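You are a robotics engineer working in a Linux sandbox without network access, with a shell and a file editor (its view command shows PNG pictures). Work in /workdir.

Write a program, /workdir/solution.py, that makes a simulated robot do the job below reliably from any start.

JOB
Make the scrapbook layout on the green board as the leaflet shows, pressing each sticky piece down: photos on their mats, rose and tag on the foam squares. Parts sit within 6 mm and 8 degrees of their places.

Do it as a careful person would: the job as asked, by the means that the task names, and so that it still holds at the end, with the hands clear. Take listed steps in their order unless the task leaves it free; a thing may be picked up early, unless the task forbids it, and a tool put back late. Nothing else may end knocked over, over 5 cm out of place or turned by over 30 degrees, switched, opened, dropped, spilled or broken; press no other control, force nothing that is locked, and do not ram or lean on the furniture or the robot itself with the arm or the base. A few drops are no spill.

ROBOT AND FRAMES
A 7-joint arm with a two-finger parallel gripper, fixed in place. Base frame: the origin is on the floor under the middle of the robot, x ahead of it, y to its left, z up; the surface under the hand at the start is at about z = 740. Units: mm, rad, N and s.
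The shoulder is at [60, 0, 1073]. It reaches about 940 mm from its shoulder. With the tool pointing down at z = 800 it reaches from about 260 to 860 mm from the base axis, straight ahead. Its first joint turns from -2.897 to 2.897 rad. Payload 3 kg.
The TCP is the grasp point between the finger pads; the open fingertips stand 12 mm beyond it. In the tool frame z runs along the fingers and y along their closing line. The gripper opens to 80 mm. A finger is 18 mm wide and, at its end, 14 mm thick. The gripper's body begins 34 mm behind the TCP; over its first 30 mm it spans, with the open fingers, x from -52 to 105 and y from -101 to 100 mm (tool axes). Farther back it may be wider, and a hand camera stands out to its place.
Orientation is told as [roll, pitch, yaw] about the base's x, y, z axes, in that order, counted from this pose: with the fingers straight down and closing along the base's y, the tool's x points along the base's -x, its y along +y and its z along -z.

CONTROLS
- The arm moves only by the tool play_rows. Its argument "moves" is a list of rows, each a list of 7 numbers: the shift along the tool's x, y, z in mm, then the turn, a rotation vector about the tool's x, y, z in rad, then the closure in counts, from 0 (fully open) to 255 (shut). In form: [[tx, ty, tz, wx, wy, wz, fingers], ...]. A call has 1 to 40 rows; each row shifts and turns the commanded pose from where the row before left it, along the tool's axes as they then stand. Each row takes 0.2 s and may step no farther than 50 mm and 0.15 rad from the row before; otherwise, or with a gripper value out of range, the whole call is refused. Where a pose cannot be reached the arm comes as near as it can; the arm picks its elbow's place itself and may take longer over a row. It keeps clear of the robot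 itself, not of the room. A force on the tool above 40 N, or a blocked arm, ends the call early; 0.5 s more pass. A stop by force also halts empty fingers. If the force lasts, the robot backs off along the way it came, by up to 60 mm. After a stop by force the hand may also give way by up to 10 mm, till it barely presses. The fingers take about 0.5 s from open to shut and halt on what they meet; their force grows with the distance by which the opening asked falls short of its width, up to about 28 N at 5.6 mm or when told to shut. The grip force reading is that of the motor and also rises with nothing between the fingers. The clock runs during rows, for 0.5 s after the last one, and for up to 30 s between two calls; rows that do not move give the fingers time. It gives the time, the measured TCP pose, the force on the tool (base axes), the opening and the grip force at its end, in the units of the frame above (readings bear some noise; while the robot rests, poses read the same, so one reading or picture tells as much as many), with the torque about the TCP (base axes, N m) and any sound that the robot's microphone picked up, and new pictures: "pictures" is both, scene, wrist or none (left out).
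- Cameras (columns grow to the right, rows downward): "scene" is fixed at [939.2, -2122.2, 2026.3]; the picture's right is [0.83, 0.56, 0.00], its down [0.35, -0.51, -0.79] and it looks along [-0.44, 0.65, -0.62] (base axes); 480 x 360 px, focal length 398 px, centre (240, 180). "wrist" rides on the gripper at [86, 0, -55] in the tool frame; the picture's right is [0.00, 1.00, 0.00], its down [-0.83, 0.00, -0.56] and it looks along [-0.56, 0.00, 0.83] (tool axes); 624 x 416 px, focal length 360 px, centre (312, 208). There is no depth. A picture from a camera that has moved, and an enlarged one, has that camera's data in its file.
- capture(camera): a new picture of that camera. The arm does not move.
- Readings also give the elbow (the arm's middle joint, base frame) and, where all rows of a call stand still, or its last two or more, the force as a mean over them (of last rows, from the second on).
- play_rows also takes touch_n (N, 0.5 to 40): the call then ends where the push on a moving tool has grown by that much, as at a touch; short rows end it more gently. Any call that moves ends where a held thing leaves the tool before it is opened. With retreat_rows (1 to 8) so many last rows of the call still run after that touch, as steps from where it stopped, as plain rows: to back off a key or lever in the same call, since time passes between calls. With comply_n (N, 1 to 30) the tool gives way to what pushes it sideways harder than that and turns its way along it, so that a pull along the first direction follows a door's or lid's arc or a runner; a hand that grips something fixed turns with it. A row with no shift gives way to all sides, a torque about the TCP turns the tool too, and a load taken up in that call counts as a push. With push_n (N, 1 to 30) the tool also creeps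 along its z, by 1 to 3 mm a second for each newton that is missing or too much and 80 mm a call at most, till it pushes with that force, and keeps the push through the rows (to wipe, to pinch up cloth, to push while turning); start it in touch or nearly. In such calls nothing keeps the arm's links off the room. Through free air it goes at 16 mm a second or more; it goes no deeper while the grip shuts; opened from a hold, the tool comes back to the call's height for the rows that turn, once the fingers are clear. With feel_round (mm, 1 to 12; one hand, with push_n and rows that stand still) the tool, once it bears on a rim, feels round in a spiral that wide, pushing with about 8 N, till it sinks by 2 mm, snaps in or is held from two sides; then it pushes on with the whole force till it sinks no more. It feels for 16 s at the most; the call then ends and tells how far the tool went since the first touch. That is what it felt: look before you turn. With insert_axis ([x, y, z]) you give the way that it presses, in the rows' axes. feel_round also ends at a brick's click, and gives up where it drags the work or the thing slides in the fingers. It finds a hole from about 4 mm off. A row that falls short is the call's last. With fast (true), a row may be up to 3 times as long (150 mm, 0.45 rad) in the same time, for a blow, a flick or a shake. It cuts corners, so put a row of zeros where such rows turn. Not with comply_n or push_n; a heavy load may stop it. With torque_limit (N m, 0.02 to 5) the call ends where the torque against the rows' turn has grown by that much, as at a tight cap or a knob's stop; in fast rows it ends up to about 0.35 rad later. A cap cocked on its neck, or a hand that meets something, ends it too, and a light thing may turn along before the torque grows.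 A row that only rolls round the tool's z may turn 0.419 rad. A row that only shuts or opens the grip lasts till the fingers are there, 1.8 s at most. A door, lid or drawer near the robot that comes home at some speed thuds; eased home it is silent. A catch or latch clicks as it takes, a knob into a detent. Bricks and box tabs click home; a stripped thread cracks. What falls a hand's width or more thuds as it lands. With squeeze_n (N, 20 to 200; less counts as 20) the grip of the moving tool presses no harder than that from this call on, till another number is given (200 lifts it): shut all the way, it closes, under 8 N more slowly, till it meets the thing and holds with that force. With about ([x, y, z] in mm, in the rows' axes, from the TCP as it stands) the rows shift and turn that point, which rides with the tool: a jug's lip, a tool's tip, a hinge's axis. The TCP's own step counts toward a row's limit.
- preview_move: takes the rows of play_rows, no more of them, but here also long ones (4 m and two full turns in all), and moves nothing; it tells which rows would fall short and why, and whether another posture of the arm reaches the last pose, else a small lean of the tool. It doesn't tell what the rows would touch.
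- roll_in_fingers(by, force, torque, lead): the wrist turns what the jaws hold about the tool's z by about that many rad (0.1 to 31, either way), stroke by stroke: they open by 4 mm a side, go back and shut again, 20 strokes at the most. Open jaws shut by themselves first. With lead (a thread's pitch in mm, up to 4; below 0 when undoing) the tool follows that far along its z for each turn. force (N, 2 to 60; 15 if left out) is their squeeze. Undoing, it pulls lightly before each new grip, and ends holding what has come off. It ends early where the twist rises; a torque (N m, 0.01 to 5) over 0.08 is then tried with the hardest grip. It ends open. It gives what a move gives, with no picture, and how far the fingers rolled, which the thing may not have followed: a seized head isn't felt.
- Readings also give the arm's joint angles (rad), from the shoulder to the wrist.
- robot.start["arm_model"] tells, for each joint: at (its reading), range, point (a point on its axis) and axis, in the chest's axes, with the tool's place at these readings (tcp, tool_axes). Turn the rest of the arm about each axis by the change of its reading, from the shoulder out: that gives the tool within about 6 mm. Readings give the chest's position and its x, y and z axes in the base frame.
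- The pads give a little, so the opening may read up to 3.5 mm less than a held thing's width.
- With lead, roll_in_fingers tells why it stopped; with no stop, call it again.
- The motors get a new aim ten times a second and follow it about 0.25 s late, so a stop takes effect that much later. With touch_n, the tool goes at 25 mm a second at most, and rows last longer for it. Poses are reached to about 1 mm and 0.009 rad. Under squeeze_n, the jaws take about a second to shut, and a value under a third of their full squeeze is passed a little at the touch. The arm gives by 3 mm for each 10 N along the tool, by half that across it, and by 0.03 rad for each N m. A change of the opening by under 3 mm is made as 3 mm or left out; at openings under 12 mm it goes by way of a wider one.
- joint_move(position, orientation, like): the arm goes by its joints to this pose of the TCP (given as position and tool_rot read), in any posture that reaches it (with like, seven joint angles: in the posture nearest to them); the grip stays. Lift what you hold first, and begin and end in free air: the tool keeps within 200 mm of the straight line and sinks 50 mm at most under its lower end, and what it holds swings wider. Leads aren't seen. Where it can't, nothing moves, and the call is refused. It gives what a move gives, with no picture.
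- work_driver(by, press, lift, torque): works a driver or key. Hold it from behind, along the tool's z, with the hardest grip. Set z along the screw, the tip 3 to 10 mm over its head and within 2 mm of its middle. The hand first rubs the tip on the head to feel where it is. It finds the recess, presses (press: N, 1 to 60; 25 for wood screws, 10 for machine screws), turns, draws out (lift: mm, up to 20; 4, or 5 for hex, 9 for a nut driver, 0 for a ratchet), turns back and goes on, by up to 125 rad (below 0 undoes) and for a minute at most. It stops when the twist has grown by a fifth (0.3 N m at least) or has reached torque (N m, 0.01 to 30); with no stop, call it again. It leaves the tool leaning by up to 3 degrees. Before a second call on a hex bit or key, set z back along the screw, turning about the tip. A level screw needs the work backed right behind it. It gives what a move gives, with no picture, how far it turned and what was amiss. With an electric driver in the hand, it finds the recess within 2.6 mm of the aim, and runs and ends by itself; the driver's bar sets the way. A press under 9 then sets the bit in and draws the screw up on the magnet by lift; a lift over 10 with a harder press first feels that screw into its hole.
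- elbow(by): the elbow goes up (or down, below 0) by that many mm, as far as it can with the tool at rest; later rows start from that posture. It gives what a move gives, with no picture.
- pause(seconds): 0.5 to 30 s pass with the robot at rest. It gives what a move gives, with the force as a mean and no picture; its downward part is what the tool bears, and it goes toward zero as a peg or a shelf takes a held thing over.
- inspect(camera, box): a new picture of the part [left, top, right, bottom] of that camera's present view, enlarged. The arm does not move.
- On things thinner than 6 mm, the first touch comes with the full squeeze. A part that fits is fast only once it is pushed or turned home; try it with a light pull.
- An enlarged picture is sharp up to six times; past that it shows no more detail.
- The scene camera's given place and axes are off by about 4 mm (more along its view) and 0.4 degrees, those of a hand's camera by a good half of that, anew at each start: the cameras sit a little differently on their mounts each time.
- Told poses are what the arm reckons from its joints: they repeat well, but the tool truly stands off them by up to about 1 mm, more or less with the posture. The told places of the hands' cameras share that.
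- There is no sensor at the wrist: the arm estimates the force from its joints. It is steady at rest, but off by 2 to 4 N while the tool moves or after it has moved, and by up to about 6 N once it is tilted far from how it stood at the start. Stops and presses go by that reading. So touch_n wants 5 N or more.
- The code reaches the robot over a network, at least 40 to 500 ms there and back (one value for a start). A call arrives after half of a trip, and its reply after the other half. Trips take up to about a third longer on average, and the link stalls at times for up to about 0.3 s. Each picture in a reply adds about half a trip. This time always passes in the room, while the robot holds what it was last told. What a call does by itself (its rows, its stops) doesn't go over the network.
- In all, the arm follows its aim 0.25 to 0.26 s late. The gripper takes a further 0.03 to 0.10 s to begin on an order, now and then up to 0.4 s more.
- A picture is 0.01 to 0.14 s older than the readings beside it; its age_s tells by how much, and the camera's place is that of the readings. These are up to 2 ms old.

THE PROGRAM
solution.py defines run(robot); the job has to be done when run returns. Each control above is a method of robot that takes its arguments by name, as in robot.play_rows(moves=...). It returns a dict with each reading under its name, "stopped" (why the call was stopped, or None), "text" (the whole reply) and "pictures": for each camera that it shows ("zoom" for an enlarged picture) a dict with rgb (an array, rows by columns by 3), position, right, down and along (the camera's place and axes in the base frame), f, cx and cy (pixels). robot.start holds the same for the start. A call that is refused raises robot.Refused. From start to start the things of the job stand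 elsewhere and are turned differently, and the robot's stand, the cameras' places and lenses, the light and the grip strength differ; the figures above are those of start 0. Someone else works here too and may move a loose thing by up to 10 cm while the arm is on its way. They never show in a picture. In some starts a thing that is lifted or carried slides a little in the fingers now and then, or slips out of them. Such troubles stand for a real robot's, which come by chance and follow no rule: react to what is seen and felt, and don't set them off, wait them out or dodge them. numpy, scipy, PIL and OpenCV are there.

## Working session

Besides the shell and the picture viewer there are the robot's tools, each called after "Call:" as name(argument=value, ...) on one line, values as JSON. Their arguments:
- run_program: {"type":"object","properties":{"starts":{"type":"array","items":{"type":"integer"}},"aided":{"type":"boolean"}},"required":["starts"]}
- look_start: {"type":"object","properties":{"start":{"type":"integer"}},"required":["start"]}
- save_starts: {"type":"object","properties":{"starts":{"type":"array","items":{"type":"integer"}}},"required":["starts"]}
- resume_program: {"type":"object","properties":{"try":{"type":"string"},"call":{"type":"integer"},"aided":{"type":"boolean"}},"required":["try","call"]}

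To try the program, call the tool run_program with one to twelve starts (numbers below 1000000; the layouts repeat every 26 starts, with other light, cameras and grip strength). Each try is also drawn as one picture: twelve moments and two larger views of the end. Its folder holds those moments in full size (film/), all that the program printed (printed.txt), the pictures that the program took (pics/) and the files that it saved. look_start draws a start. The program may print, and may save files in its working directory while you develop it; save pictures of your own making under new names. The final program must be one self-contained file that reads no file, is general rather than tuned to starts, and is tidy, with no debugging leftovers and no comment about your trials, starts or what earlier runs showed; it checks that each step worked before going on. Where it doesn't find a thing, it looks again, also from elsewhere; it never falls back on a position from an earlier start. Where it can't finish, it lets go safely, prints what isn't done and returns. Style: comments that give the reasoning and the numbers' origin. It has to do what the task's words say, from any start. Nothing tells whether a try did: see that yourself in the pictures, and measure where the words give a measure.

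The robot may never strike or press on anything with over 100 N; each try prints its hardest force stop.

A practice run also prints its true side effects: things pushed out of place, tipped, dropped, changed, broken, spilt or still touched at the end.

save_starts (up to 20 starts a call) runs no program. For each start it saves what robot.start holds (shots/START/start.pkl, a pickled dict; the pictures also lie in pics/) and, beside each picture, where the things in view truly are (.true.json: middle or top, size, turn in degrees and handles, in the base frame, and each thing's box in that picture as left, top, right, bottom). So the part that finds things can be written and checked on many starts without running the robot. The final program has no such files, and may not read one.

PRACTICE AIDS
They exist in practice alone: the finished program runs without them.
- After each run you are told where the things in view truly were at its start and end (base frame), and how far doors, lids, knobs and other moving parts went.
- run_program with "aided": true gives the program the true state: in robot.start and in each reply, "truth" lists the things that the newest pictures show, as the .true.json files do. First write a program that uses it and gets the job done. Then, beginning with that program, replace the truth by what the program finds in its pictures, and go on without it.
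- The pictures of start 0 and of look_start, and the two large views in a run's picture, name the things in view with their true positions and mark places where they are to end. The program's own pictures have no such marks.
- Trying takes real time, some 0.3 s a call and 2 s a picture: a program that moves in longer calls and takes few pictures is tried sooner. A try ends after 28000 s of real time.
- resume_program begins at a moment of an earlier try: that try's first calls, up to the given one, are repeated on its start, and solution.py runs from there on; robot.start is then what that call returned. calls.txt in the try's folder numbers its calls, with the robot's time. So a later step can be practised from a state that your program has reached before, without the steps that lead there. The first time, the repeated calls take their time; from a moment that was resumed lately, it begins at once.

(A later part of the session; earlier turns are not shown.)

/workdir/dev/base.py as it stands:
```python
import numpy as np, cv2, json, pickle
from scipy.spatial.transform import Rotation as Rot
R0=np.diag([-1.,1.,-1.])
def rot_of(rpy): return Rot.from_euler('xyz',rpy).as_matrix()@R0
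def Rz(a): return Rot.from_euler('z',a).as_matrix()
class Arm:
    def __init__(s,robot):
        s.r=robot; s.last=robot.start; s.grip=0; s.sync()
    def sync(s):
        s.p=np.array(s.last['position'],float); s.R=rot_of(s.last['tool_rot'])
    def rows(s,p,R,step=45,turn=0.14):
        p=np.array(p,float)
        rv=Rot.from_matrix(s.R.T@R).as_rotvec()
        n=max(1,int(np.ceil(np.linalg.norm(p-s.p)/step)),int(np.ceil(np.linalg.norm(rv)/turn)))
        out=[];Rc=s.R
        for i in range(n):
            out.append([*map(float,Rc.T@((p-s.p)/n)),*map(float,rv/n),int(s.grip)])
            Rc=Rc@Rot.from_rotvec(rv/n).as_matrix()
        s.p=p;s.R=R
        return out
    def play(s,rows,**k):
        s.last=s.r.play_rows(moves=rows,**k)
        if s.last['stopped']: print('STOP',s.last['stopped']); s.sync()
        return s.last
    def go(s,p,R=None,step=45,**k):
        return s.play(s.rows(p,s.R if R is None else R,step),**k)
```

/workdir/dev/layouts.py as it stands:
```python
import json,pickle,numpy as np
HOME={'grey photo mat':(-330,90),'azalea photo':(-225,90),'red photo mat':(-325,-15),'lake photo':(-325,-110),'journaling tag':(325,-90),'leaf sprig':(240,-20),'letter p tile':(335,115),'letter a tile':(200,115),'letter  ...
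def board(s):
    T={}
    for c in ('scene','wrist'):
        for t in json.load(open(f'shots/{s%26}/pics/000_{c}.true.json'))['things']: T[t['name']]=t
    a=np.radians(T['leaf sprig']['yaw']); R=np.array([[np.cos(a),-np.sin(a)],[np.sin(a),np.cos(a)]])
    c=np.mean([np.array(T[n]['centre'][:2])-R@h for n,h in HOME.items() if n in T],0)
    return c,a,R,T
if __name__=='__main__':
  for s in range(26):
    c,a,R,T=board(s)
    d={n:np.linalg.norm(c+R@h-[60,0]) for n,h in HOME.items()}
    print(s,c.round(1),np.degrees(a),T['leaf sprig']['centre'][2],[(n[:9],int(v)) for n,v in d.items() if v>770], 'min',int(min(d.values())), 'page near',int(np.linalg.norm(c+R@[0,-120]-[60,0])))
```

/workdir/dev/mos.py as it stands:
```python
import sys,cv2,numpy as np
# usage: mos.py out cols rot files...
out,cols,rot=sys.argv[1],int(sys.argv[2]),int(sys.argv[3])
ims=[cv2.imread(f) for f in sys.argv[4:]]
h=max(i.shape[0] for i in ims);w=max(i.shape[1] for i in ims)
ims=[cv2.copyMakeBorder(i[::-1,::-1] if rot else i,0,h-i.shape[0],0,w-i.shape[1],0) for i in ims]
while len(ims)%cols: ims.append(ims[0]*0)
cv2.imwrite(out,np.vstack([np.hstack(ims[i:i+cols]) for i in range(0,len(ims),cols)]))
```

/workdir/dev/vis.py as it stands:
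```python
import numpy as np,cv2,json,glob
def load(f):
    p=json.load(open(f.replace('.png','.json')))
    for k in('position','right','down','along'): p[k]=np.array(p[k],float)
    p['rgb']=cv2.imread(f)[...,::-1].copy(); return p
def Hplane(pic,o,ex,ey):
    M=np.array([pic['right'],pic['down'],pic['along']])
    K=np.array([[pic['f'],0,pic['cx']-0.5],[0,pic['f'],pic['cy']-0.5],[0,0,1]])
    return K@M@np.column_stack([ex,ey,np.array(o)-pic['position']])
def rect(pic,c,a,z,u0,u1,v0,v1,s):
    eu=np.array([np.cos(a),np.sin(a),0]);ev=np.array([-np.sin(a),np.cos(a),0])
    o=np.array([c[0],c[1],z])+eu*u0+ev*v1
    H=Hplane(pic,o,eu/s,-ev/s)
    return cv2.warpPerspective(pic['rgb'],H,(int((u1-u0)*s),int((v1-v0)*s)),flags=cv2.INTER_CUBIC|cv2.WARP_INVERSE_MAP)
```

Call:
run_program(starts=[1,2,3,4,5,6,7,8], aided=true)

```text
start 1: the program crashed; ended at 69 s after 35 calls; force stops 1, the hardest at 49 N; side effects: pg page is still touched; picture: runs/009_start1/film.png
truly, at the start (base frame, mm): large foam square middle [410.0, 106.0, 755.0], turned -45.0 degrees; journaling tag middle [506.0, 46.0, 754.0], turned -45.0 degrees; leaf sprig middle [495.0, 156.0, 754.0], turned -45.0 degrees; letter p tile middle [658.0, 184.0, 754.0], turned -45.0 degrees; letter a tile middle [562.0, 279.0, 754.0], turned -45.0 degrees; letter r tile middle [594.0, 120.0, 754.0], turned -45.0 degrees; letter k tile middle [610.0, 231.0, 754.0], turned -45.0 degrees; facing page middle [339.0, 339.0, 747.0], turned -45.0 degrees; green project board middle [339.0, 339.0, 746.0], turned -45.0 degrees; scrapbook layout leaflet middle [515.0, 583.0, 873.0], turned -51.0 degrees
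truly, at the end (base frame, mm): grey photo mat middle [336.0, 351.0, 748.0], turned -1.0 degrees; red photo mat middle [437.0, 163.0, 748.0], turned -42.0 degrees; leaf sprig middle [550.0, 137.0, 754.0], turned -46.0 degrees; letter a tile middle [622.0, 258.0, 754.0], turned -63.0 degrees; facing page middle [421.0, 288.0, 747.0], turned -42.0 degrees; green project board middle [394.0, 320.0, 746.0], turned -45.0 degrees; scrapbook layout leaflet middle [518.0, 585.0, 873.0], turned -50.0 degrees; grey basket middle [926.0, 78.0, 780.0], turned -135.0 degrees; red t-shirt middle [935.0, 82.0, 776.0], its own corners (two of the hem, then the upper outer ends) [[876.0, 135.0, 745.0], [933.0, 90.0, 745.0], [900.0, -22.0, 745.0], [951.0, 175.0, 745.0]], the middle of its top edge [978.0, 7.0, 749.0], 20% lying open; brown project board middle [527.0, 527.0, 473.0], turned -45.0 degrees; red top rail middle [626.0, 286.0, 364.0], turned -45.0 degrees
.9  -15.5  759.     0.    13. ] t 33.3
   at p [-136.    11.5  791. ] F [-1.0, 1.0, 0.1] gap 21.4 0.0 stopped in row 6: the held thing left the tool; th t 33.3 []
lost grey photo mat
[-190.3   34.   755.     0.    13. ]
odd grip grey photo mat p [-191.6   35.1  769.9] F [-2.6, 0.8, 12.2] gap 25.4 19.1  t 44.2 []
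  MOVED red photo mat [ 94.7 -82.7 748.    0.    0. ] -> [140.6 -86.2 748.    3.    0. ] t 47.9
  MOVED facing page [ -0.1   0.8 747.    0.    0. ] -> [ 42.4  -9.1 747.    3.    0. ] t 47.9
lost grey photo mat
  MOVED grey photo mat [  -8.6  -28.9  770.  -180.   130. ] -> [ -35.4  -54.4  861.  -180.    91. ] t 49.8
  MOVED foamL [-212.9  -15.5  759.     0.    13. ] -> [-210.1  -16.9  755.     5.     0. ] t 49.8
[ -35.4  -54.4  861.  -180.    91. ]
  MOVED grey photo mat [ -35.4  -54.4  861.  -180.    91. ] -> [ -2.9 -24.7 806.   35.   91. ] t 55.4
odd grip grey photo mat p [-28.3 -51.5 829.4] F [-1.5, 0.1, -1.0] gap 0.0 0.0  t 61.8 []
lost grey photo mat
[-56.6 -19.  748.   44.  180. ]
STOP stopped in row 11: the force on the tool passed its limit at 49 N (the readings are from after the stop); the commanded pose is now the measured one
  MOVED journaling tag [325.2 -89.7 754.    0.    0. ] -> [376.8 -63.6 754.    0.    0. ] t 68.5
  MOVED leaf sprig [239.6 -19.7 754.    0.    0. ] -> [292.    5.7 754.   -1.    0. ] t 68.5
  MOVED letter a tile [200.  114.6 754.    0.    0. ] -> [257.3 142.2 754.  -18.    0. ] t 68.5
  MOVED facing page [ 42.4  -9.1 747.    3.    0. ] -> [ 94.   21.3 747.    3.    0. ] t 68.5
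  MOVED green project board [ -0.1  -0.6 746.    0.    0. ] -> [ 52.3  24.8 746.    0.    0. ] t 68.5
  MOVED scrapbook layout leaflet [-48.2 296.3 873.   -6.    0. ] -> [-47.4 299.9 873.   -5.    0. ] t 68.5
Traceback (most recent call last):
  File "solution.py", line 108, in run
    go(*q[:2],830,yaw+np.radians(q[3]),pitch,pictures='wrist')
    ~~^^^^^^^^^^^^^^^^^^^^^^^^^^^^^^^^^^^^^^^^^^^^^^^^^^^^^^^^
  File "solution.py", line 97, in go
    if 'pictures' in k: upd(r,quiet)
                        ~~~^^^^^^^^^
  File "solution.py", line 90, in upd
    q=np.array([*(x.B.T@(np.array(t['centre'])-x.c)),(t['yaw']-a+180)%360-180,t['tilt']]); n=t['name']
                                                      ~^^^^^^^
KeyError: 'yaw'

start 2: the program crashed; ended at 100 s after 60 calls; force stops 0; side effects: none; picture: runs/009_start2/film.png
truly, at the start (base frame, mm): grey photo mat middle [670.0, 530.0, 754.0], turned -90.0 degrees; azalea photo middle [670.0, 425.0, 754.0], turned -90.0 degrees; red photo mat middle [565.0, 525.0, 754.0], turned -90.0 degrees; lake photo middle [470.0, 525.0, 754.0], turned -90.0 degrees; large foam square middle [565.0, 415.0, 755.0], turned -90.0 degrees; large foam square middle [465.0, -15.0, 755.0], turned -90.0 degrees; chipboard rose middle [475.0, 420.0, 754.0], turned -90.0 degrees; journaling tag middle [490.0, -125.0, 754.0], turned -90.0 degrees; leaf sprig middle [560.0, -40.0, 754.0], turned -90.0 degrees; letter p tile middle [695.0, -135.0, 754.0], turned -90.0 degrees; letter k tile middle [695.0, -68.0, 754.0], turned -90.0 degrees; facing page middle [580.0, 200.0, 747.0], turned -90.0 degrees; green project board middle [580.0, 200.0, 746.0], turned -90.0 degrees
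truly, at the end (base frame, mm): azalea photo middle [547.0, 207.0, 750.0], turned -89.0 degrees; red photo mat middle [510.0, 76.0, 748.0], turned -91.0 degrees; lake photo middle [509.0, 116.0, 750.0], turned -91.0 degrees; journaling tag middle [490.0, -125.0, 754.0], turned -90.0 degrees; leaf sprig middle [560.0, -40.0, 754.0], turned -90.0 degrees; letter a tile middle [695.0, 0.0, 754.0], turned -90.0 degrees; letter r tile middle [605.0, -135.0, 754.0], turned -90.0 degrees; letter k tile middle [695.0, -68.0, 754.0], turned -90.0 degrees; green project board middle [580.0, 200.0, 746.0], turned -90.0 degrees; facing page middle [591.0, 213.0, 747.0], turned -90.0 degrees; grey basket middle [810.0, -400.0, 780.0], turned -180.0 degrees; red t-shirt middle [819.0, -403.0, 776.0], its own corners (two of the hem, then the upper outer ends) [[815.0, -324.0, 745.0], [823.0, -396.0, 745.0], [721.0, -452.0, 745.0], [896.0, -348.0, 745.0]], the middle of its top edge [797.0, -487.0, 749.0], 20% lying open
y photo mat placed [0.2 0.9] [748.   1.   0.]
  MOVED grey photo mat [  3. -32. 748.   1.   0.] -> [ -2. -31. 748.   1.   0.] t 54.9
  MOVED red photo mat [ 93. -68. 748.   1.   0.] -> [ 88. -68. 748.   1.   0.] t 54.9
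  MOVED facing page [ -3.  12. 747.   1.   0.] -> [ -7.  13. 747.   1.   0.] t 54.9
STOP stopped in row 10: the held thing left the tool; the commanded pose is now the measured one
   at p [ 88.4 -67.6 790.5] F [-1.6, 0.2, 0.5] gap 29.6 0.1 stopped in row 10: the held thing left the tool; t t 63.2 []
lost lake photo
[ 48. -71. 750.   1.   0.]
odd grip lake photo p [ 47.8 -70.8 759.8] F [-1.5, -0.5, 1.0] gap 57.1 20.0  t 69.7 []
  MOVED grey photo mat [ -2. -31. 748.   1.   0.] -> [ -2. -34. 748.   1.   0.] t 71.5
  MOVED red photo mat [ 88. -68. 748.   1.   0.] -> [129. -67. 779.   0.   0.] t 71.5
  MOVED facing page [ -7.  13. 747.   1.   0.] -> [ -7.  10. 747.   1.   0.] t 71.5
  SLID lake photo [ 89. -70. 781.   1.   0.] want [ 88.4 -67.3] 780.8
  MOVED red photo mat [129. -67. 779.   0.   0.] -> [129. -71. 799.   0.   0.] t 75.8
lake photo placed [ 0.6 -1.7] [800.   0.   0.]
  MOVED red photo mat [129. -71. 799.   0.   0.] -> [127. -71. 748.  -1.   0.] t 82.5
  MOVED lake photo [ 89. -72. 800.   0.   0.] -> [ 87. -72. 750.  -1.   0.] t 82.5
azalea photo placed [0.2 0.9] [750.   1.   0.]
  MOVED grey photo mat [ -2. -34. 748.   1.   0.] -> [ -8. -33. 748.   0.   0.] t 99.9
  MOVED azalea photo [ -1. -34. 750.   1.   0.] -> [ -7. -33. 750.   1.   0.] t 99.9
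  MOVED red photo mat [127. -71. 748.  -1.   0.] -> [124. -70. 748.  -1.   0.] t 99.9
  MOVED lake photo [ 87. -72. 750.  -1.   0.] -> [ 84. -71. 750.  -1.   0.] t 99.9
  MOVED facing page [ -7.  10. 747.   1.   0.] -> [-13.  11. 747.   0.   0.] t 99.9
Traceback (most recent call last):
  File "solution.py", line 108, in run
    go(*q[:2],830,yaw+np.radians(q[3]),pitch,pictures='wrist')
    ~~^^^^^^^^^^^^^^^^^^^^^^^^^^^^^^^^^^^^^^^^^^^^^^^^^^^^^^^^
  File "solution.py", line 97, in go
    if 'pictures' in k: upd(r,quiet)
                        ~~~^^^^^^^^^
  File "solution.py", line 90, in upd
    q=np.array([*(x.B.T@(np.array(t['centre'])-x.c)),(t['yaw']-a+180)%360-180,t['tilt']]); n=t['name']
                                                      ~^^^^^^^
KeyError: 'yaw'

start 3: the program crashed; ended at 71 s after 46 calls; force stops 1, the hardest at 57 N; side effects: none; picture: runs/009_start3/film.png
truly, at the start (base frame, mm): large foam square middle [365.0, -65.0, 755.0], turned -90.0 degrees; journaling tag middle [390.0, -175.0, 754.0], turned -90.0 degrees; leaf sprig middle [460.0, -90.0, 754.0], turned -90.0 degrees; letter p tile middle [595.0, -185.0, 754.0], turned -90.0 degrees; letter a tile middle [595.0, -50.0, 754.0], turned -90.0 degrees; letter r tile middle [505.0, -185.0, 754.0], turned -90.0 degrees; letter k tile middle [595.0, -118.0, 754.0], turned -90.0 degrees; facing page middle [480.0, 150.0, 747.0], turned -90.0 degrees; green project board middle [480.0, 150.0, 746.0], turned -90.0 degrees
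truly, at the end (base frame, mm): red photo mat middle [402.0, 54.0, 749.0], turned -90.0 degrees; lake photo middle [400.0, 54.0, 750.0], turned -90.0 degrees; journaling tag middle [390.0, -175.0, 754.0], turned -90.0 degrees; leaf sprig middle [460.0, -90.0, 754.0], turned -90.0 degrees; letter a tile middle [595.0, -50.0, 754.0], turned -90.0 degrees; letter r tile middle [505.0, -185.0, 754.0], turned -90.0 degrees; letter k tile middle [595.0, -118.0, 754.0], turned -90.0 degrees; facing page middle [481.0, 148.0, 747.0], turned -90.0 degrees; green project board middle [480.0, 150.0, 746.0], turned -90.0 degrees; grey basket middle [710.0, -450.0, 780.0], turned -180.0 degrees; red t-shirt middle [719.0, -453.0, 776.0], its own corners (two of the hem, then the upper outer ends) [[715.0, -374.0, 745.0], [723.0, -446.0, 745.0], [621.0, -502.0, 745.0], [796.0, -398.0, 745.0]], the middle of its top edge [697.0, -537.0, 749.0], 20% lying open
red photo mat placed [-0.  1.] [748.   0.   0.]
STOP stopped in row 11: the force on the tool passed its limit at 57 N (the readings are from after the stop); the commanded pose is now the measured one
  MOVED red photo mat [ 94. -81. 748.   0.   0.] -> [ 94. -78. 749.   0.   0.] t 28.2
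grey photo mat placed [1. 0.] [748.   0.   0.]
lake photo placed [-0.  1.] [750.   0.   0.]
azalea photo placed [-1. -1.] [750.   0.   0.]
Traceback (most recent call last):
  File "solution.py", line 108, in run
    go(*q[:2],830,yaw+np.radians(q[3]),pitch,pictures='wrist')
    ~~^^^^^^^^^^^^^^^^^^^^^^^^^^^^^^^^^^^^^^^^^^^^^^^^^^^^^^^^
  File "solution.py", line 97, in go
    if 'pictures' in k: upd(r,quiet)
                        ~~~^^^^^^^^^
  File "solution.py", line 90, in upd
    q=np.array([*(x.B.T@(np.array(t['centre'])-x.c)),(t['yaw']-a+180)%360-180,t['tilt']]); n=t['name']
                                                      ~^^^^^^^
KeyError: 'yaw'

start 4: the program crashed; ended at 105 s after 57 calls; force stops 0; side effects: none; picture: runs/009_start4/film.png
truly, at the start (base frame, mm): grey photo mat middle [570.0, 530.0, 754.0], turned -90.0 degrees; azalea photo middle [570.0, 425.0, 754.0], turned -90.0 degrees; red photo mat middle [465.0, 525.0, 754.0], turned -90.0 degrees; lake photo middle [370.0, 525.0, 754.0], turned -90.0 degrees; large foam square middle [465.0, 415.0, 755.0], turned -90.0 degrees; large foam square middle [365.0, -15.0, 755.0], turned -90.0 degrees; chipboard rose middle [375.0, 420.0, 754.0], turned -90.0 degrees; journaling tag middle [390.0, -125.0, 754.0], turned -90.0 degrees; leaf sprig middle [460.0, -40.0, 754.0], turned -90.0 degrees; letter p tile middle [595.0, -135.0, 754.0], turned -90.0 degrees; letter a tile middle [595.0, 0.0, 754.0], turned -90.0 degrees; letter r tile middle [505.0, -135.0, 754.0], turned -90.0 degrees; letter k tile middle [595.0, -68.0, 754.0], turned -90.0 degrees
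truly, at the end (base frame, mm): grey photo mat middle [435.0, 192.0, 748.0], turned -90.0 degrees; azalea photo middle [436.0, 194.0, 750.0], turned -90.0 degrees; lake photo middle [399.0, 105.0, 750.0], turned -90.0 degrees; large foam square middle [465.0, 415.0, 755.0], turned -90.0 degrees; large foam square middle [365.0, -15.0, 755.0], turned -90.0 degrees; chipboard rose middle [375.0, 420.0, 754.0], turned -90.0 degrees; journaling tag middle [390.0, -125.0, 754.0], turned -90.0 degrees; leaf sprig middle [394.0, 260.0, 748.0], turned -90.0 degrees; letter p tile middle [595.0, -135.0, 754.0], turned -90.0 degrees; letter a tile middle [595.0, 0.0, 754.0], turned -90.0 degrees; letter r tile middle [505.0, -135.0, 754.0], turned -90.0 degrees; letter k tile middle [595.0, -68.0, 754.0], turned -90.0 degrees; grey basket middle [710.0, -400.0, 780.0], turned 180.0 degrees; red t-shirt middle [719.0, -403.0, 776.0], its own corners (two of the hem, then the upper outer ends) [[715.0, -324.0, 745.0], [723.0, -396.0, 745.0], [621.0, -452.0, 745.0], [796.0, -348.0, 745.0]], the middle of its top edge [697.0, -487.0, 749.0], 20% lying open; facing page middle [481.0, 198.0, 747.0], turned -90.0 degrees; green project board middle [480.0, 200.0, 746.0], turned -90.0 degrees
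red photo mat placed [-0.  1.] [748.   0.   0.]
grey photo mat placed [2. 0.] [748.   0.   0.]
lake photo placed [-1. -0.] [750.   0.   0.]
azalea photo placed [-1.  0.] [750.   0.   0.]
leaf sprig placed [1. 0.] [748.   0.   0.]
Traceback (most recent call last):
  File "solution.py", line 108, in run
    go(*q[:2],830,yaw+np.radians(q[3]),pitch,pictures='wrist')
    ~~^^^^^^^^^^^^^^^^^^^^^^^^^^^^^^^^^^^^^^^^^^^^^^^^^^^^^^^^
  File "solution.py", line 97, in go
    if 'pictures' in k: upd(r,quiet)
                        ~~~^^^^^^^^^
  File "solution.py", line 90, in upd
    q=np.array([*(x.B.T@(np.array(t['centre'])-x.c)),(t['yaw']-a+180)%360-180,t['tilt']]); n=t['name']
                                                      ~^^^^^^^
KeyError: 'yaw'

start 5: the program crashed; ended at 73 s after 46 calls; force stops 0; side effects: none; picture: runs/009_start5/film.png
truly, at the start (base frame, mm): grey photo mat middle [170.0, 778.0, 754.0], turned -45.0 degrees; azalea photo middle [244.0, 704.0, 754.0], turned -45.0 degrees; red photo mat middle [99.0, 700.0, 754.0], turned -45.0 degrees; lake photo middle [32.0, 633.0, 754.0], turned -45.0 degrees; large foam square middle [410.0, 247.0, 755.0], turned -45.0 degrees; journaling tag middle [506.0, 187.0, 754.0], turned -45.0 degrees; leaf sprig middle [495.0, 297.0, 754.0], turned -45.0 degrees; letter p tile middle [658.0, 325.0, 754.0], turned -45.0 degrees; letter a tile middle [562.0, 421.0, 754.0], turned -45.0 degrees; letter r tile middle [594.0, 262.0, 754.0], turned -45.0 degrees; letter k tile middle [610.0, 373.0, 754.0], turned -45.0 degrees; facing page middle [339.0, 481.0, 747.0], turned -45.0 degrees; green project board middle [339.0, 481.0, 746.0], turned -45.0 degrees; scrapbook layout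 leaflet middle [528.0, 763.0, 873.0], turned -41.0 degrees
truly, at the end (base frame, mm): azalea photo middle [315.0, 445.0, 750.0], turned -45.0 degrees; red photo mat middle [353.0, 360.0, 749.0], turned -45.0 degrees; lake photo middle [350.0, 357.0, 750.0], turned -45.0 degrees; large foam square middle [410.0, 248.0, 755.0], turned -45.0 degrees; journaling tag middle [506.0, 187.0, 754.0], turned -45.0 degrees; leaf sprig middle [495.0, 297.0, 754.0], turned -45.0 degrees; letter a tile middle [562.0, 421.0, 754.0], turned -45.0 degrees; letter r tile middle [594.0, 262.0, 754.0], turned -45.0 degrees; letter k tile middle [610.0, 373.0, 754.0], turned -45.0 degrees; facing page middle [342.0, 482.0, 747.0], turned -45.0 degrees; green project board middle [339.0, 481.0, 746.0], turned -45.0 degrees; grey basket middle [926.0, 219.0, 780.0], turned -135.0 degrees; red t-shirt middle [935.0, 224.0, 776.0], its own corners (two of the hem, then the upper outer ends) [[876.0, 276.0, 745.0], [933.0, 231.0, 745.0], [900.0, 119.0, 745.0], [951.0, 317.0, 745.0]], the middle of its top edge [978.0, 148.0, 749.0], 20% lying open
red photo mat placed [0.  0.7] [748.   0.   0.]
  MOVED red photo mat [ 93.6 -81.6 748.    0.    0. ] -> [ 93.6 -77.4 749.    0.    0. ] t 22.4
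grey photo mat placed [-0.8 -0.3] [748.   0.   0.]
lake photo placed [-0.7 -0. ] [750.   0.   0.]
azalea photo placed [ 0.7 -0.3] [750.   0.   0.]
Traceback (most recent call last):
  File "solution.py", line 108, in run
    go(*q[:2],830,yaw+np.radians(q[3]),pitch,pictures='wrist')
    ~~^^^^^^^^^^^^^^^^^^^^^^^^^^^^^^^^^^^^^^^^^^^^^^^^^^^^^^^^
  File "solution.py", line 97, in go
    if 'pictures' in k: upd(r,quiet)
                        ~~~^^^^^^^^^
  File "solution.py", line 90, in upd
    q=np.array([*(x.B.T@(np.array(t['centre'])-x.c)),(t['yaw']-a+180)%360-180,t['tilt']]); n=t['name']
                                                      ~^^^^^^^
KeyError: 'yaw'

start 6: the program crashed; ended at 75 s after 46 calls; force stops 0; side effects: none; picture: runs/009_start6/film.png
truly, at the start (base frame, mm): grey photo mat middle [134.0, 813.0, 754.0], turned -45.0 degrees; azalea photo middle [209.0, 739.0, 754.0], turned -45.0 degrees; red photo mat middle [64.0, 735.0, 754.0], turned -45.0 degrees; large foam square middle [141.0, 658.0, 755.0], turned -45.0 degrees; large foam square middle [375.0, 283.0, 755.0], turned -45.0 degrees; chipboard rose middle [74.0, 598.0, 754.0], turned -45.0 degrees; journaling tag middle [470.0, 223.0, 754.0], turned -45.0 degrees; leaf sprig middle [460.0, 332.0, 754.0], turned -45.0 degrees; letter p tile middle [622.0, 361.0, 754.0], turned -45.0 degrees; letter a tile middle [527.0, 456.0, 754.0], turned -45.0 degrees; letter r tile middle [559.0, 297.0, 754.0], turned -45.0 degrees; letter k tile middle [575.0, 408.0, 754.0], turned -45.0 degrees; facing page middle [304.0, 516.0, 747.0], turned -45.0 degrees; green project board middle [304.0, 516.0, 746.0], turned -45.0 degrees
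truly, at the end (base frame, mm): azalea photo middle [278.0, 482.0, 750.0], turned -45.0 degrees; red photo mat middle [315.0, 394.0, 749.0], turned -45.0 degrees; lake photo middle [315.0, 394.0, 750.0], turned -45.0 degrees; journaling tag middle [470.0, 223.0, 754.0], turned -45.0 degrees; leaf sprig middle [460.0, 332.0, 754.0], turned -45.0 degrees; letter a tile middle [527.0, 456.0, 754.0], turned -45.0 degrees; letter r tile middle [559.0, 297.0, 754.0], turned -45.0 degrees; letter k tile middle [575.0, 408.0, 754.0], turned -45.0 degrees; facing page middle [306.0, 518.0, 747.0], turned -45.0 degrees; green project board middle [304.0, 516.0, 746.0], turned -45.0 degrees; scrapbook layout leaflet middle [551.0, 741.0, 873.0], turned -40.0 degrees; grey basket middle [891.0, 255.0, 780.0], turned -135.0 degrees; red t-shirt middle [900.0, 259.0, 776.0], its own corners (two of the hem, then the upper outer ends) [[840.0, 312.0, 745.0], [897.0, 267.0, 745.0], [865.0, 155.0, 745.0], [915.0, 352.0, 745.0]], the middle of its top edge [943.0, 183.0, 749.0], 20% lying open
red photo mat placed [0.  0.7] [748.   0.   0.]
grey photo mat placed [1.4 0.5] [748.   0.   0.]
lake photo placed [-0.7 -1.4] [750.   0.   0.]
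azalea photo placed [ 0.7 -0.3] [750.   0.   0.]
Traceback (most recent call last):
  File "solution.py", line 108, in run
    go(*q[:2],830,yaw+np.radians(q[3]),pitch,pictures='wrist')
    ~~^^^^^^^^^^^^^^^^^^^^^^^^^^^^^^^^^^^^^^^^^^^^^^^^^^^^^^^^
  File "solution.py", line 97, in go
    if 'pictures' in k: upd(r,quiet)
                        ~~~^^^^^^^^^
  File "solution.py", line 90, in upd
    q=np.array([*(x.B.T@(np.array(t['centre'])-x.c)),(t['yaw']-a+180)%360-180,t['tilt']]); n=t['name']
                                                      ~^^^^^^^
KeyError: 'yaw'

start 7: the program crashed; ended at 95 s after 57 calls; force stops 0; side effects: none; picture: runs/009_start7/film.png
truly, at the start (base frame, mm): grey photo mat middle [276.0, 742.0, 754.0], turned -45.0 degrees; azalea photo middle [350.0, 668.0, 754.0], turned -45.0 degrees; red photo mat middle [205.0, 665.0, 754.0], turned -45.0 degrees; large foam square middle [516.0, 212.0, 755.0], turned -45.0 degrees; journaling tag middle [612.0, 152.0, 754.0], turned -45.0 degrees; leaf sprig middle [601.0, 262.0, 754.0], turned -45.0 degrees; letter p tile middle [764.0, 290.0, 754.0], turned -45.0 degrees; letter a tile middle [668.0, 385.0, 754.0], turned -45.0 degrees; letter r tile middle [700.0, 226.0, 754.0], turned -45.0 degrees; letter k tile middle [716.0, 337.0, 754.0], turned -45.0 degrees; facing page middle [445.0, 445.0, 747.0], turned -45.0 degrees; green project board middle [445.0, 445.0, 746.0], turned -45.0 degrees
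truly, at the end (base frame, mm): azalea photo middle [419.0, 412.0, 750.0], turned -45.0 degrees; lake photo middle [456.0, 322.0, 750.0], turned -45.0 degrees; journaling tag middle [612.0, 152.0, 754.0], turned -45.0 degrees; letter p tile middle [764.0, 290.0, 754.0], turned -45.0 degrees; letter a tile middle [668.0, 385.0, 754.0], turned -45.0 degrees; letter r tile middle [700.0, 226.0, 754.0], turned -45.0 degrees; letter k tile middle [716.0, 337.0, 754.0], turned -45.0 degrees; grey basket middle [1032.0, 184.0, 780.0], turned -135.0 degrees; red t-shirt middle [1041.0, 188.0, 776.0], its own corners (two of the hem, then the upper outer ends) [[982.0, 241.0, 745.0], [1039.0, 196.0, 745.0], [1006.0, 84.0, 745.0], [1057.0, 281.0, 745.0]], the middle of its top edge [1084.0, 113.0, 749.0], 20% lying open; scrapbook layout leaflet middle [721.0, 635.0, 873.0], turned -29.0 degrees; facing page middle [447.0, 447.0, 747.0], turned -45.0 degrees; green project board middle [445.0, 445.0, 746.0], turned -45.0 degrees
red photo mat placed [ 0.  -0.7] [748.   0.   0.]
  MOVED red photo mat [ 94.  -83.4 748.    0.    0. ] -> [ 94.7 -78.4 749.    0.    0. ] t 23.0
  MOVED facing page [ -0.1  -0.6 747.    0.    0. ] -> [ -0.1   2.2 747.    0.    0. ] t 23.0
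grey photo mat placed [-0.1  0.5] [748.   0.   0.]
lake photo placed [ 0.  -0.7] [750.   0.   0.]
azalea photo placed [-0.1  0.5] [750.   0.   0.]
leaf sprig placed [-0.2 -0.3] [748.   0.   0.]
Traceback (most recent call last):
  File "solution.py", line 108, in run
    go(*q[:2],830,yaw+np.radians(q[3]),pitch,pictures='wrist')
    ~~^^^^^^^^^^^^^^^^^^^^^^^^^^^^^^^^^^^^^^^^^^^^^^^^^^^^^^^^
  File "solution.py", line 97, in go
    if 'pictures' in k: upd(r,quiet)
                        ~~~^^^^^^^^^
  File "solution.py", line 90, in upd
    q=np.array([*(x.B.T@(np.array(t['centre'])-x.c)),(t['yaw']-a+180)%360-180,t['tilt']]); n=t['name']
                                                      ~^^^^^^^
KeyError: 'yaw'

start 8: the program crashed; ended at 102 s after 57 calls; force stops 0; side effects: none; picture: runs/009_start8/film.png
truly, at the start (base frame, mm): grey photo mat middle [620.0, 480.0, 754.0], turned -90.0 degrees; azalea photo middle [620.0, 375.0, 754.0], turned -90.0 degrees; red photo mat middle [515.0, 475.0, 754.0], turned -90.0 degrees; lake photo middle [420.0, 475.0, 754.0], turned -90.0 degrees; large foam square middle [515.0, 365.0, 755.0], turned -90.0 degrees; large foam square middle [415.0, -65.0, 755.0], turned -90.0 degrees; chipboard rose middle [425.0, 370.0, 754.0], turned -90.0 degrees; journaling tag middle [440.0, -175.0, 754.0], turned -90.0 degrees; leaf sprig middle [510.0, -90.0, 754.0], turned -90.0 degrees; letter p tile middle [645.0, -185.0, 754.0], turned -90.0 degrees; letter a tile middle [645.0, -50.0, 754.0], turned -90.0 degrees; letter r tile middle [555.0, -185.0, 754.0], turned -90.0 degrees; letter k tile middle [645.0, -118.0, 754.0], turned -90.0 degrees
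truly, at the end (base frame, mm): grey photo mat middle [485.0, 144.0, 748.0], turned -90.0 degrees; azalea photo middle [486.0, 145.0, 750.0], turned -90.0 degrees; red photo mat middle [449.0, 57.0, 748.0], turned -90.0 degrees; lake photo middle [449.0, 56.0, 750.0], turned -90.0 degrees; large foam square middle [515.0, 365.0, 755.0], turned -90.0 degrees; large foam square middle [415.0, -65.0, 755.0], turned -90.0 degrees; chipboard rose middle [425.0, 370.0, 754.0], turned -90.0 degrees; leaf sprig middle [444.0, 211.0, 748.0], turned -90.0 degrees; letter p tile middle [645.0, -185.0, 754.0], turned -90.0 degrees; letter a tile middle [645.0, -50.0, 754.0], turned -90.0 degrees; letter r tile middle [555.0, -185.0, 754.0], turned -90.0 degrees; letter k tile middle [645.0, -118.0, 754.0], turned -90.0 degrees; grey basket middle [760.0, -450.0, 780.0], turned -180.0 degrees; red t-shirt middle [769.0, -453.0, 776.0], its own corners (two of the hem, then the upper outer ends) [[765.0, -374.0, 745.0], [773.0, -446.0, 745.0], [671.0, -502.0, 745.0], [846.0, -398.0, 745.0]], the middle of its top edge [747.0, -537.0, 749.0], 20% lying open; facing page middle [530.0, 150.0, 747.0], turned -90.0 degrees; green project board middle [530.0, 150.0, 746.0], turned -90.0 degrees
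red photo mat placed [-1.  1.] [748.   0.   0.]
grey photo mat placed [1. 0.] [748.   0.   0.]
lake photo placed [-0. -0.] [750.   0.   0.]
azalea photo placed [-0.  0.] [750.   0.   0.]
leaf sprig placed [1. 0.] [748.   0.   0.]
Traceback (most recent call last):
  File "solution.py", line 108, in run
    go(*q[:2],830,yaw+np.radians(q[3]),pitch,pictures='wrist')
    ~~^^^^^^^^^^^^^^^^^^^^^^^^^^^^^^^^^^^^^^^^^^^^^^^^^^^^^^^^
  File "solution.py", line 97, in go
    if 'pictures' in k: upd(r,quiet)
                        ~~~^^^^^^^^^
  File "solution.py", line 90, in upd
    q=np.array([*(x.B.T@(np.array(t['centre'])-x.c)),(t['yaw']-a+180)%360-180,t['tilt']]); n=t['name']
                                                      ~^^^^^^^
KeyError: 'yaw'
```

```bash
cd /workdir; for R in $(ls -d runs/*|tail -8); do echo == $R; cut -c1-170 $R/printed.txt | grep -v placed; done
```

```text
== runs/009_start1
STOP stopped in row 6: the held thing left the tool; the commanded pose is now the measured one
  MOVED foamL [-215.   -14.8  755.     0.     0. ] -> [-212.9  -15.5  759.     0.    13. ] t 33.3
   at p [-136.    11.5  791. ] F [-1.0, 1.0, 0.1] gap 21.4 0.0 stopped in row 6: the held thing left the tool; th t 33.3 []
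lost grey photo mat
[-190.3   34.   755.     0.    13. ]
odd grip grey photo mat p [-191.6   35.1  769.9] F [-2.6, 0.8, 12.2] gap 25.4 19.1  t 44.2 []
  MOVED red photo mat [ 94.7 -82.7 748.    0.    0. ] -> [140.6 -86.2 748.    3.    0. ] t 47.9
  MOVED facing page [ -0.1   0.8 747.    0.    0. ] -> [ 42.4  -9.1 747.    3.    0. ] t 47.9
lost grey photo mat
  MOVED grey photo mat [  -8.6  -28.9  770.  -180.   130. ] -> [ -35.4  -54.4  861.  -180.    91. ] t 49.8
  MOVED foamL [-212.9  -15.5  759.     0.    13. ] -> [-210.1  -16.9  755.     5.     0. ] t 49.8
[ -35.4  -54.4  861.  -180.    91. ]
  MOVED grey photo mat [ -35.4  -54.4  861.  -180.    91. ] -> [ -2.9 -24.7 806.   35.   91. ] t 55.4
odd grip grey photo mat p [-28.3 -51.5 829.4] F [-1.5, 0.1, -1.0] gap 0.0 0.0  t 61.8 []
lost grey photo mat
[-56.6 -19.  748.   44.  180. ]
STOP stopped in row 11: the force on the tool passed its limit at 49 N (the readings are from after the stop); the commanded pose is now the measured one
  MOVED journaling tag [325.2 -89.7 754.    0.    0. ] -> [376.8 -63.6 754.    0.    0. ] t 68.5
  MOVED leaf sprig [239.6 -19.7 754.    0.    0. ] -> [292.    5.7 754.   -1.    0. ] t 68.5
  MOVED letter a tile [200.  114.6 754.    0.    0. ] -> [257.3 142.2 754.  -18.    0. ] t 68.5
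  MOVED facing page [ 42.4  -9.1 747.    3.    0. ] -> [ 94.   21.3 747.    3.    0. ] t 68.5
  MOVED green project board [ -0.1  -0.6 746.    0.    0. ] -> [ 52.3  24.8 746.    0.    0. ] t 68.5
  MOVED scrapbook layout leaflet [-48.2 296.3 873.   -6.    0. ] -> [-47.4 299.9 873.   -5.    0. ] t 68.5
Traceback (most recent call last):
  File "solution.py", line 108, in run
    go(*q[:2],830,yaw+np.radians(q[3]),pitch,pictures='wrist')
    ~~^^^^^^^^^^^^^^^^^^^^^^^^^^^^^^^^^^^^^^^^^^^^^^^^^^^^^^^^
  File "solution.py", line 97, in go
    if 'pictures' in k: upd(r,quiet)
                        ~~~^^^^^^^^^
  File "solution.py", line 90, in upd
    q=np.array([*(x.B.T@(np.array(t['centre'])-x.c)),(t['yaw']-a+180)%360-180,t['tilt']]); n=t['name']
                                                      ~^^^^^^^
KeyError: 'yaw'
== runs/009_start2
STOP stopped in row 8: the held thing left the tool; the commanded pose is now the measured one
   at p [-31.5 -61.1 790.1] F [-2.3, 1.0, 1.1] gap 30.9 0.0 stopped in row 8: the held thing left the tool; th t 13.7 []
lost red photo mat
[-93. -50. 748.   0.   0.]
  MOVED red photo mat [ 94. -82. 748.   0.   0.] -> [ 93. -68. 748.   1.   0.] t 35.7
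  MOVED facing page [  0.   0. 747.   0.   0.] -> [ -3.  12. 747.   1.   0.] t 35.7
  MOVED grey photo mat [  3. -32. 748.   1.   0.] -> [ -2. -31. 748.   1.   0.] t 54.9
  MOVED red photo mat [ 93. -68. 748.   1.   0.] -> [ 88. -68. 748.   1.   0.] t 54.9
  MOVED facing page [ -3.  12. 747.   1.   0.] -> [ -7.  13. 747.   1.   0.] t 54.9
STOP stopped in row 10: the held thing left the tool; the commanded pose is now the measured one
   at p [ 88.4 -67.6 790.5] F [-1.6, 0.2, 0.5] gap 29.6 0.1 stopped in row 10: the held thing left the tool; t t 63.2 []
lost lake photo
[ 48. -71. 750.   1.   0.]
odd grip lake photo p [ 47.8 -70.8 759.8] F [-1.5, -0.5, 1.0] gap 57.1 20.0  t 69.7 []
  MOVED grey photo mat [ -2. -31. 748.   1.   0.] -> [ -2. -34. 748.   1.   0.] t 71.5
  MOVED red photo mat [ 88. -68. 748.   1.   0.] -> [129. -67. 779.   0.   0.] t 71.5
  MOVED facing page [ -7.  13. 747.   1.   0.] -> [ -7.  10. 747.   1.   0.] t 71.5
  SLID lake photo [ 89. -70. 781.   1.   0.] want [ 88.4 -67.3] 780.8
  MOVED red photo mat [129. -67. 779.   0.   0.] -> [129. -71. 799.   0.   0.] t 75.8
  MOVED red photo mat [129. -71. 799.   0.   0.] -> [127. -71. 748.  -1.   0.] t 82.5
  MOVED lake photo [ 89. -72. 800.   0.   0.] -> [ 87. -72. 750.  -1.   0.] t 82.5
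  MOVED grey photo mat [ -2. -34. 748.   1.   0.] -> [ -8. -33. 748.   0.   0.] t 99.9
  MOVED azalea photo [ -1. -34. 750.   1.   0.] -> [ -7. -33. 750.   1.   0.] t 99.9
  MOVED red photo mat [127. -71. 748.  -1.   0.] -> [124. -70. 748.  -1.   0.] t 99.9
  MOVED lake photo [ 87. -72. 750.  -1.   0.] -> [ 84. -71. 750.  -1.   0.] t 99.9
  MOVED facing page [ -7.  10. 747.   1.   0.] -> [-13.  11. 747.   0.   0.] t 99.9
Traceback (most recent call last):
  File "solution.py", line 108, in run
    go(*q[:2],830,yaw+np.radians(q[3]),pitch,pictures='wrist')
    ~~^^^^^^^^^^^^^^^^^^^^^^^^^^^^^^^^^^^^^^^^^^^^^^^^^^^^^^^^
  File "solution.py", line 97, in go
    if 'pictures' in k: upd(r,quiet)
                        ~~~^^^^^^^^^
  File "solution.py", line 90, in upd
    q=np.array([*(x.B.T@(np.array(t['centre'])-x.c)),(t['yaw']-a+180)%360-180,t['tilt']]); n=t['name']
                                                      ~^^^^^^^
KeyError: 'yaw'
== runs/009_start3
STOP stopped in row 11: the force on the tool passed its limit at 57 N (the readings are from after the stop); the commanded pose is now the measured one
  MOVED red photo mat [ 94. -81. 748.   0.   0.] -> [ 94. -78. 749.   0.   0.] t 28.2
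Traceback (most recent call last):
  File "solution.py", line 108, in run
    go(*q[:2],830,yaw+np.radians(q[3]),pitch,pictures='wrist')
    ~~^^^^^^^^^^^^^^^^^^^^^^^^^^^^^^^^^^^^^^^^^^^^^^^^^^^^^^^^
  File "solution.py", line 97, in go
    if 'pictures' in k: upd(r,quiet)
                        ~~~^^^^^^^^^
  File "solution.py", line 90, in upd
    q=np.array([*(x.B.T@(np.array(t['centre'])-x.c)),(t['yaw']-a+180)%360-180,t['tilt']]); n=t['name']
                                                      ~^^^^^^^
KeyError: 'yaw'
== runs/009_start4
Traceback (most recent call last):
  File "solution.py", line 108, in run
    go(*q[:2],830,yaw+np.radians(q[3]),pitch,pictures='wrist')
    ~~^^^^^^^^^^^^^^^^^^^^^^^^^^^^^^^^^^^^^^^^^^^^^^^^^^^^^^^^
  File "solution.py", line 97, in go
    if 'pictures' in k: upd(r,quiet)
                        ~~~^^^^^^^^^
  File "solution.py", line 90, in upd
    q=np.array([*(x.B.T@(np.array(t['centre'])-x.c)),(t['yaw']-a+180)%360-180,t['tilt']]); n=t['name']
                                                      ~^^^^^^^
KeyError: 'yaw'
== runs/009_start5
  MOVED red photo mat [ 93.6 -81.6 748.    0.    0. ] -> [ 93.6 -77.4 749.    0.    0. ] t 22.4
Traceback (most recent call last):
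  File "solution.py", line 108, in run
    go(*q[:2],830,yaw+np.radians(q[3]),pitch,pictures='wrist')
    ~~^^^^^^^^^^^^^^^^^^^^^^^^^^^^^^^^^^^^^^^^^^^^^^^^^^^^^^^^
  File "solution.py", line 97, in go
    if 'pictures' in k: upd(r,quiet)
                        ~~~^^^^^^^^^
  File "solution.py", line 90, in upd
    q=np.array([*(x.B.T@(np.array(t['centre'])-x.c)),(t['yaw']-a+180)%360-180,t['tilt']]); n=t['name']
                                                      ~^^^^^^^
KeyError: 'yaw'
== runs/009_start6
Traceback (most recent call last):
  File "solution.py", line 108, in run
    go(*q[:2],830,yaw+np.radians(q[3]),pitch,pictures='wrist')
    ~~^^^^^^^^^^^^^^^^^^^^^^^^^^^^^^^^^^^^^^^^^^^^^^^^^^^^^^^^
  File "solution.py", line 97, in go
    if 'pictures' in k: upd(r,quiet)
                        ~~~^^^^^^^^^
  File "solution.py", line 90, in upd
    q=np.array([*(x.B.T@(np.array(t['centre'])-x.c)),(t['yaw']-a+180)%360-180,t['tilt']]); n=t['name']
                                                      ~^^^^^^^
KeyError: 'yaw'
== runs/009_start7
  MOVED red photo mat [ 94.  -83.4 748.    0.    0. ] -> [ 94.7 -78.4 749.    0.    0. ] t 23.0
  MOVED facing page [ -0.1  -0.6 747.    0.    0. ] -> [ -0.1   2.2 747.    0.    0. ] t 23.0
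Traceback (most recent call last):
  File "solution.py", line 108, in run
    go(*q[:2],830,yaw+np.radians(q[3]),pitch,pictures='wrist')
    ~~^^^^^^^^^^^^^^^^^^^^^^^^^^^^^^^^^^^^^^^^^^^^^^^^^^^^^^^^
  File "solution.py", line 97, in go
    if 'pictures' in k: upd(r,quiet)
                        ~~~^^^^^^^^^
  File "solution.py", line 90, in upd
    q=np.array([*(x.B.T@(np.array(t['centre'])-x.c)),(t['yaw']-a+180)%360-180,t['tilt']]); n=t['name']
                                                      ~^^^^^^^
KeyError: 'yaw'
== runs/009_start8
Traceback (most recent call last):
  File "solution.py", line 108, in run
    go(*q[:2],830,yaw+np.radians(q[3]),pitch,pictures='wrist')
    ~~^^^^^^^^^^^^^^^^^^^^^^^^^^^^^^^^^^^^^^^^^^^^^^^^^^^^^^^^
  File "solution.py", line 97, in go
    if 'pictures' in k: upd(r,quiet)
                        ~~~^^^^^^^^^
  File "solution.py", line 90, in upd
    q=np.array([*(x.B.T@(np.array(t['centre'])-x.c)),(t['yaw']-a+180)%360-180,t['tilt']]); n=t['name']
                                                      ~^^^^^^^
KeyError: 'yaw'
```

```bash
cd /workdir
cat runs/009_start3/calls.txt | sed -n 1,16p; cat runs/009_start2/printed.txt | head -12 | cut -c1-150; P=runs/009_start3/pics; ls $P | head -20 | tr '\n' ' '; python3 dev/mos.py pics/a.png 3 1 $(ls runs/009_start3/pics/*wrist.png | sed -n 4,7p) $(ls runs/009_start1/pics/*wrist.png | sed -n 7,8p)  $(ls runs/009_start2/pics/*wrist.png | sed -n '4,5p;14p')
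```

```text
1 2.1 s play_rows
2 5.1 s play_rows
3 6.1 s play_rows
4 6.8 s play_rows
5 8.4 s play_rows
6 9.1 s play_rows
7 11.7 s play_rows
8 12.4 s play_rows
9 13.2 s play_rows
10 14.5 s play_rows
11 15.5 s play_rows
12 18.3 s play_rows
13 21.6 s play_rows
14 22.6 s play_rows
15 23.3 s play_rows
16 24.9 s play_rows
STOP stopped in row 8: the held thing left the tool; the commanded pose is now the measured one
   at p [-31.5 -61.1 790.1] F [-2.3, 1.0, 1.1] gap 30.9 0.0 stopped in row 8: the held thing left the tool; th t 13.7 []
lost red photo mat
[-93. -50. 748.   0.   0.]
red photo mat placed [-0. -0.] [748.   0.   0.]
  MOVED red photo mat [ 94. -82. 748.   0.   0.] -> [ 93. -68. 748.   1.   0.] t 35.7
  MOVED facing page [  0.   0. 747.   0.   0.] -> [ -3.  12. 747.   1.   0.] t 35.7
grey photo mat placed [0.2 0.9] [748.   1.   0.]
  MOVED grey photo mat [  3. -32. 748.   1.   0.] -> [ -2. -31. 748.   1.   0.] t 54.9
  MOVED red photo mat [ 93. -68. 748.   1.   0.] -> [ 88. -68. 748.   1.   0.] t 54.9
  MOVED facing page [ -3.  12. 747.   1.   0.] -> [ -7.  13. 747.   1.   0.] t 54.9
STOP stopped in row 10: the held thing left the tool; the commanded pose is now the measured one
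000_scene.json 000_scene.png 000_wrist.json 000_wrist.png 001_wrist.json 001_wrist.png 002_wrist.json 002_wrist.png 008_wrist.json 008_wrist.png 013_wrist.json 013_wrist.png 016_wrist.json 016_wrist.png 022_wrist.json 022_wrist.png 027_wrist.json 027_wrist.png 030_wrist.json 030_wrist.png 
```

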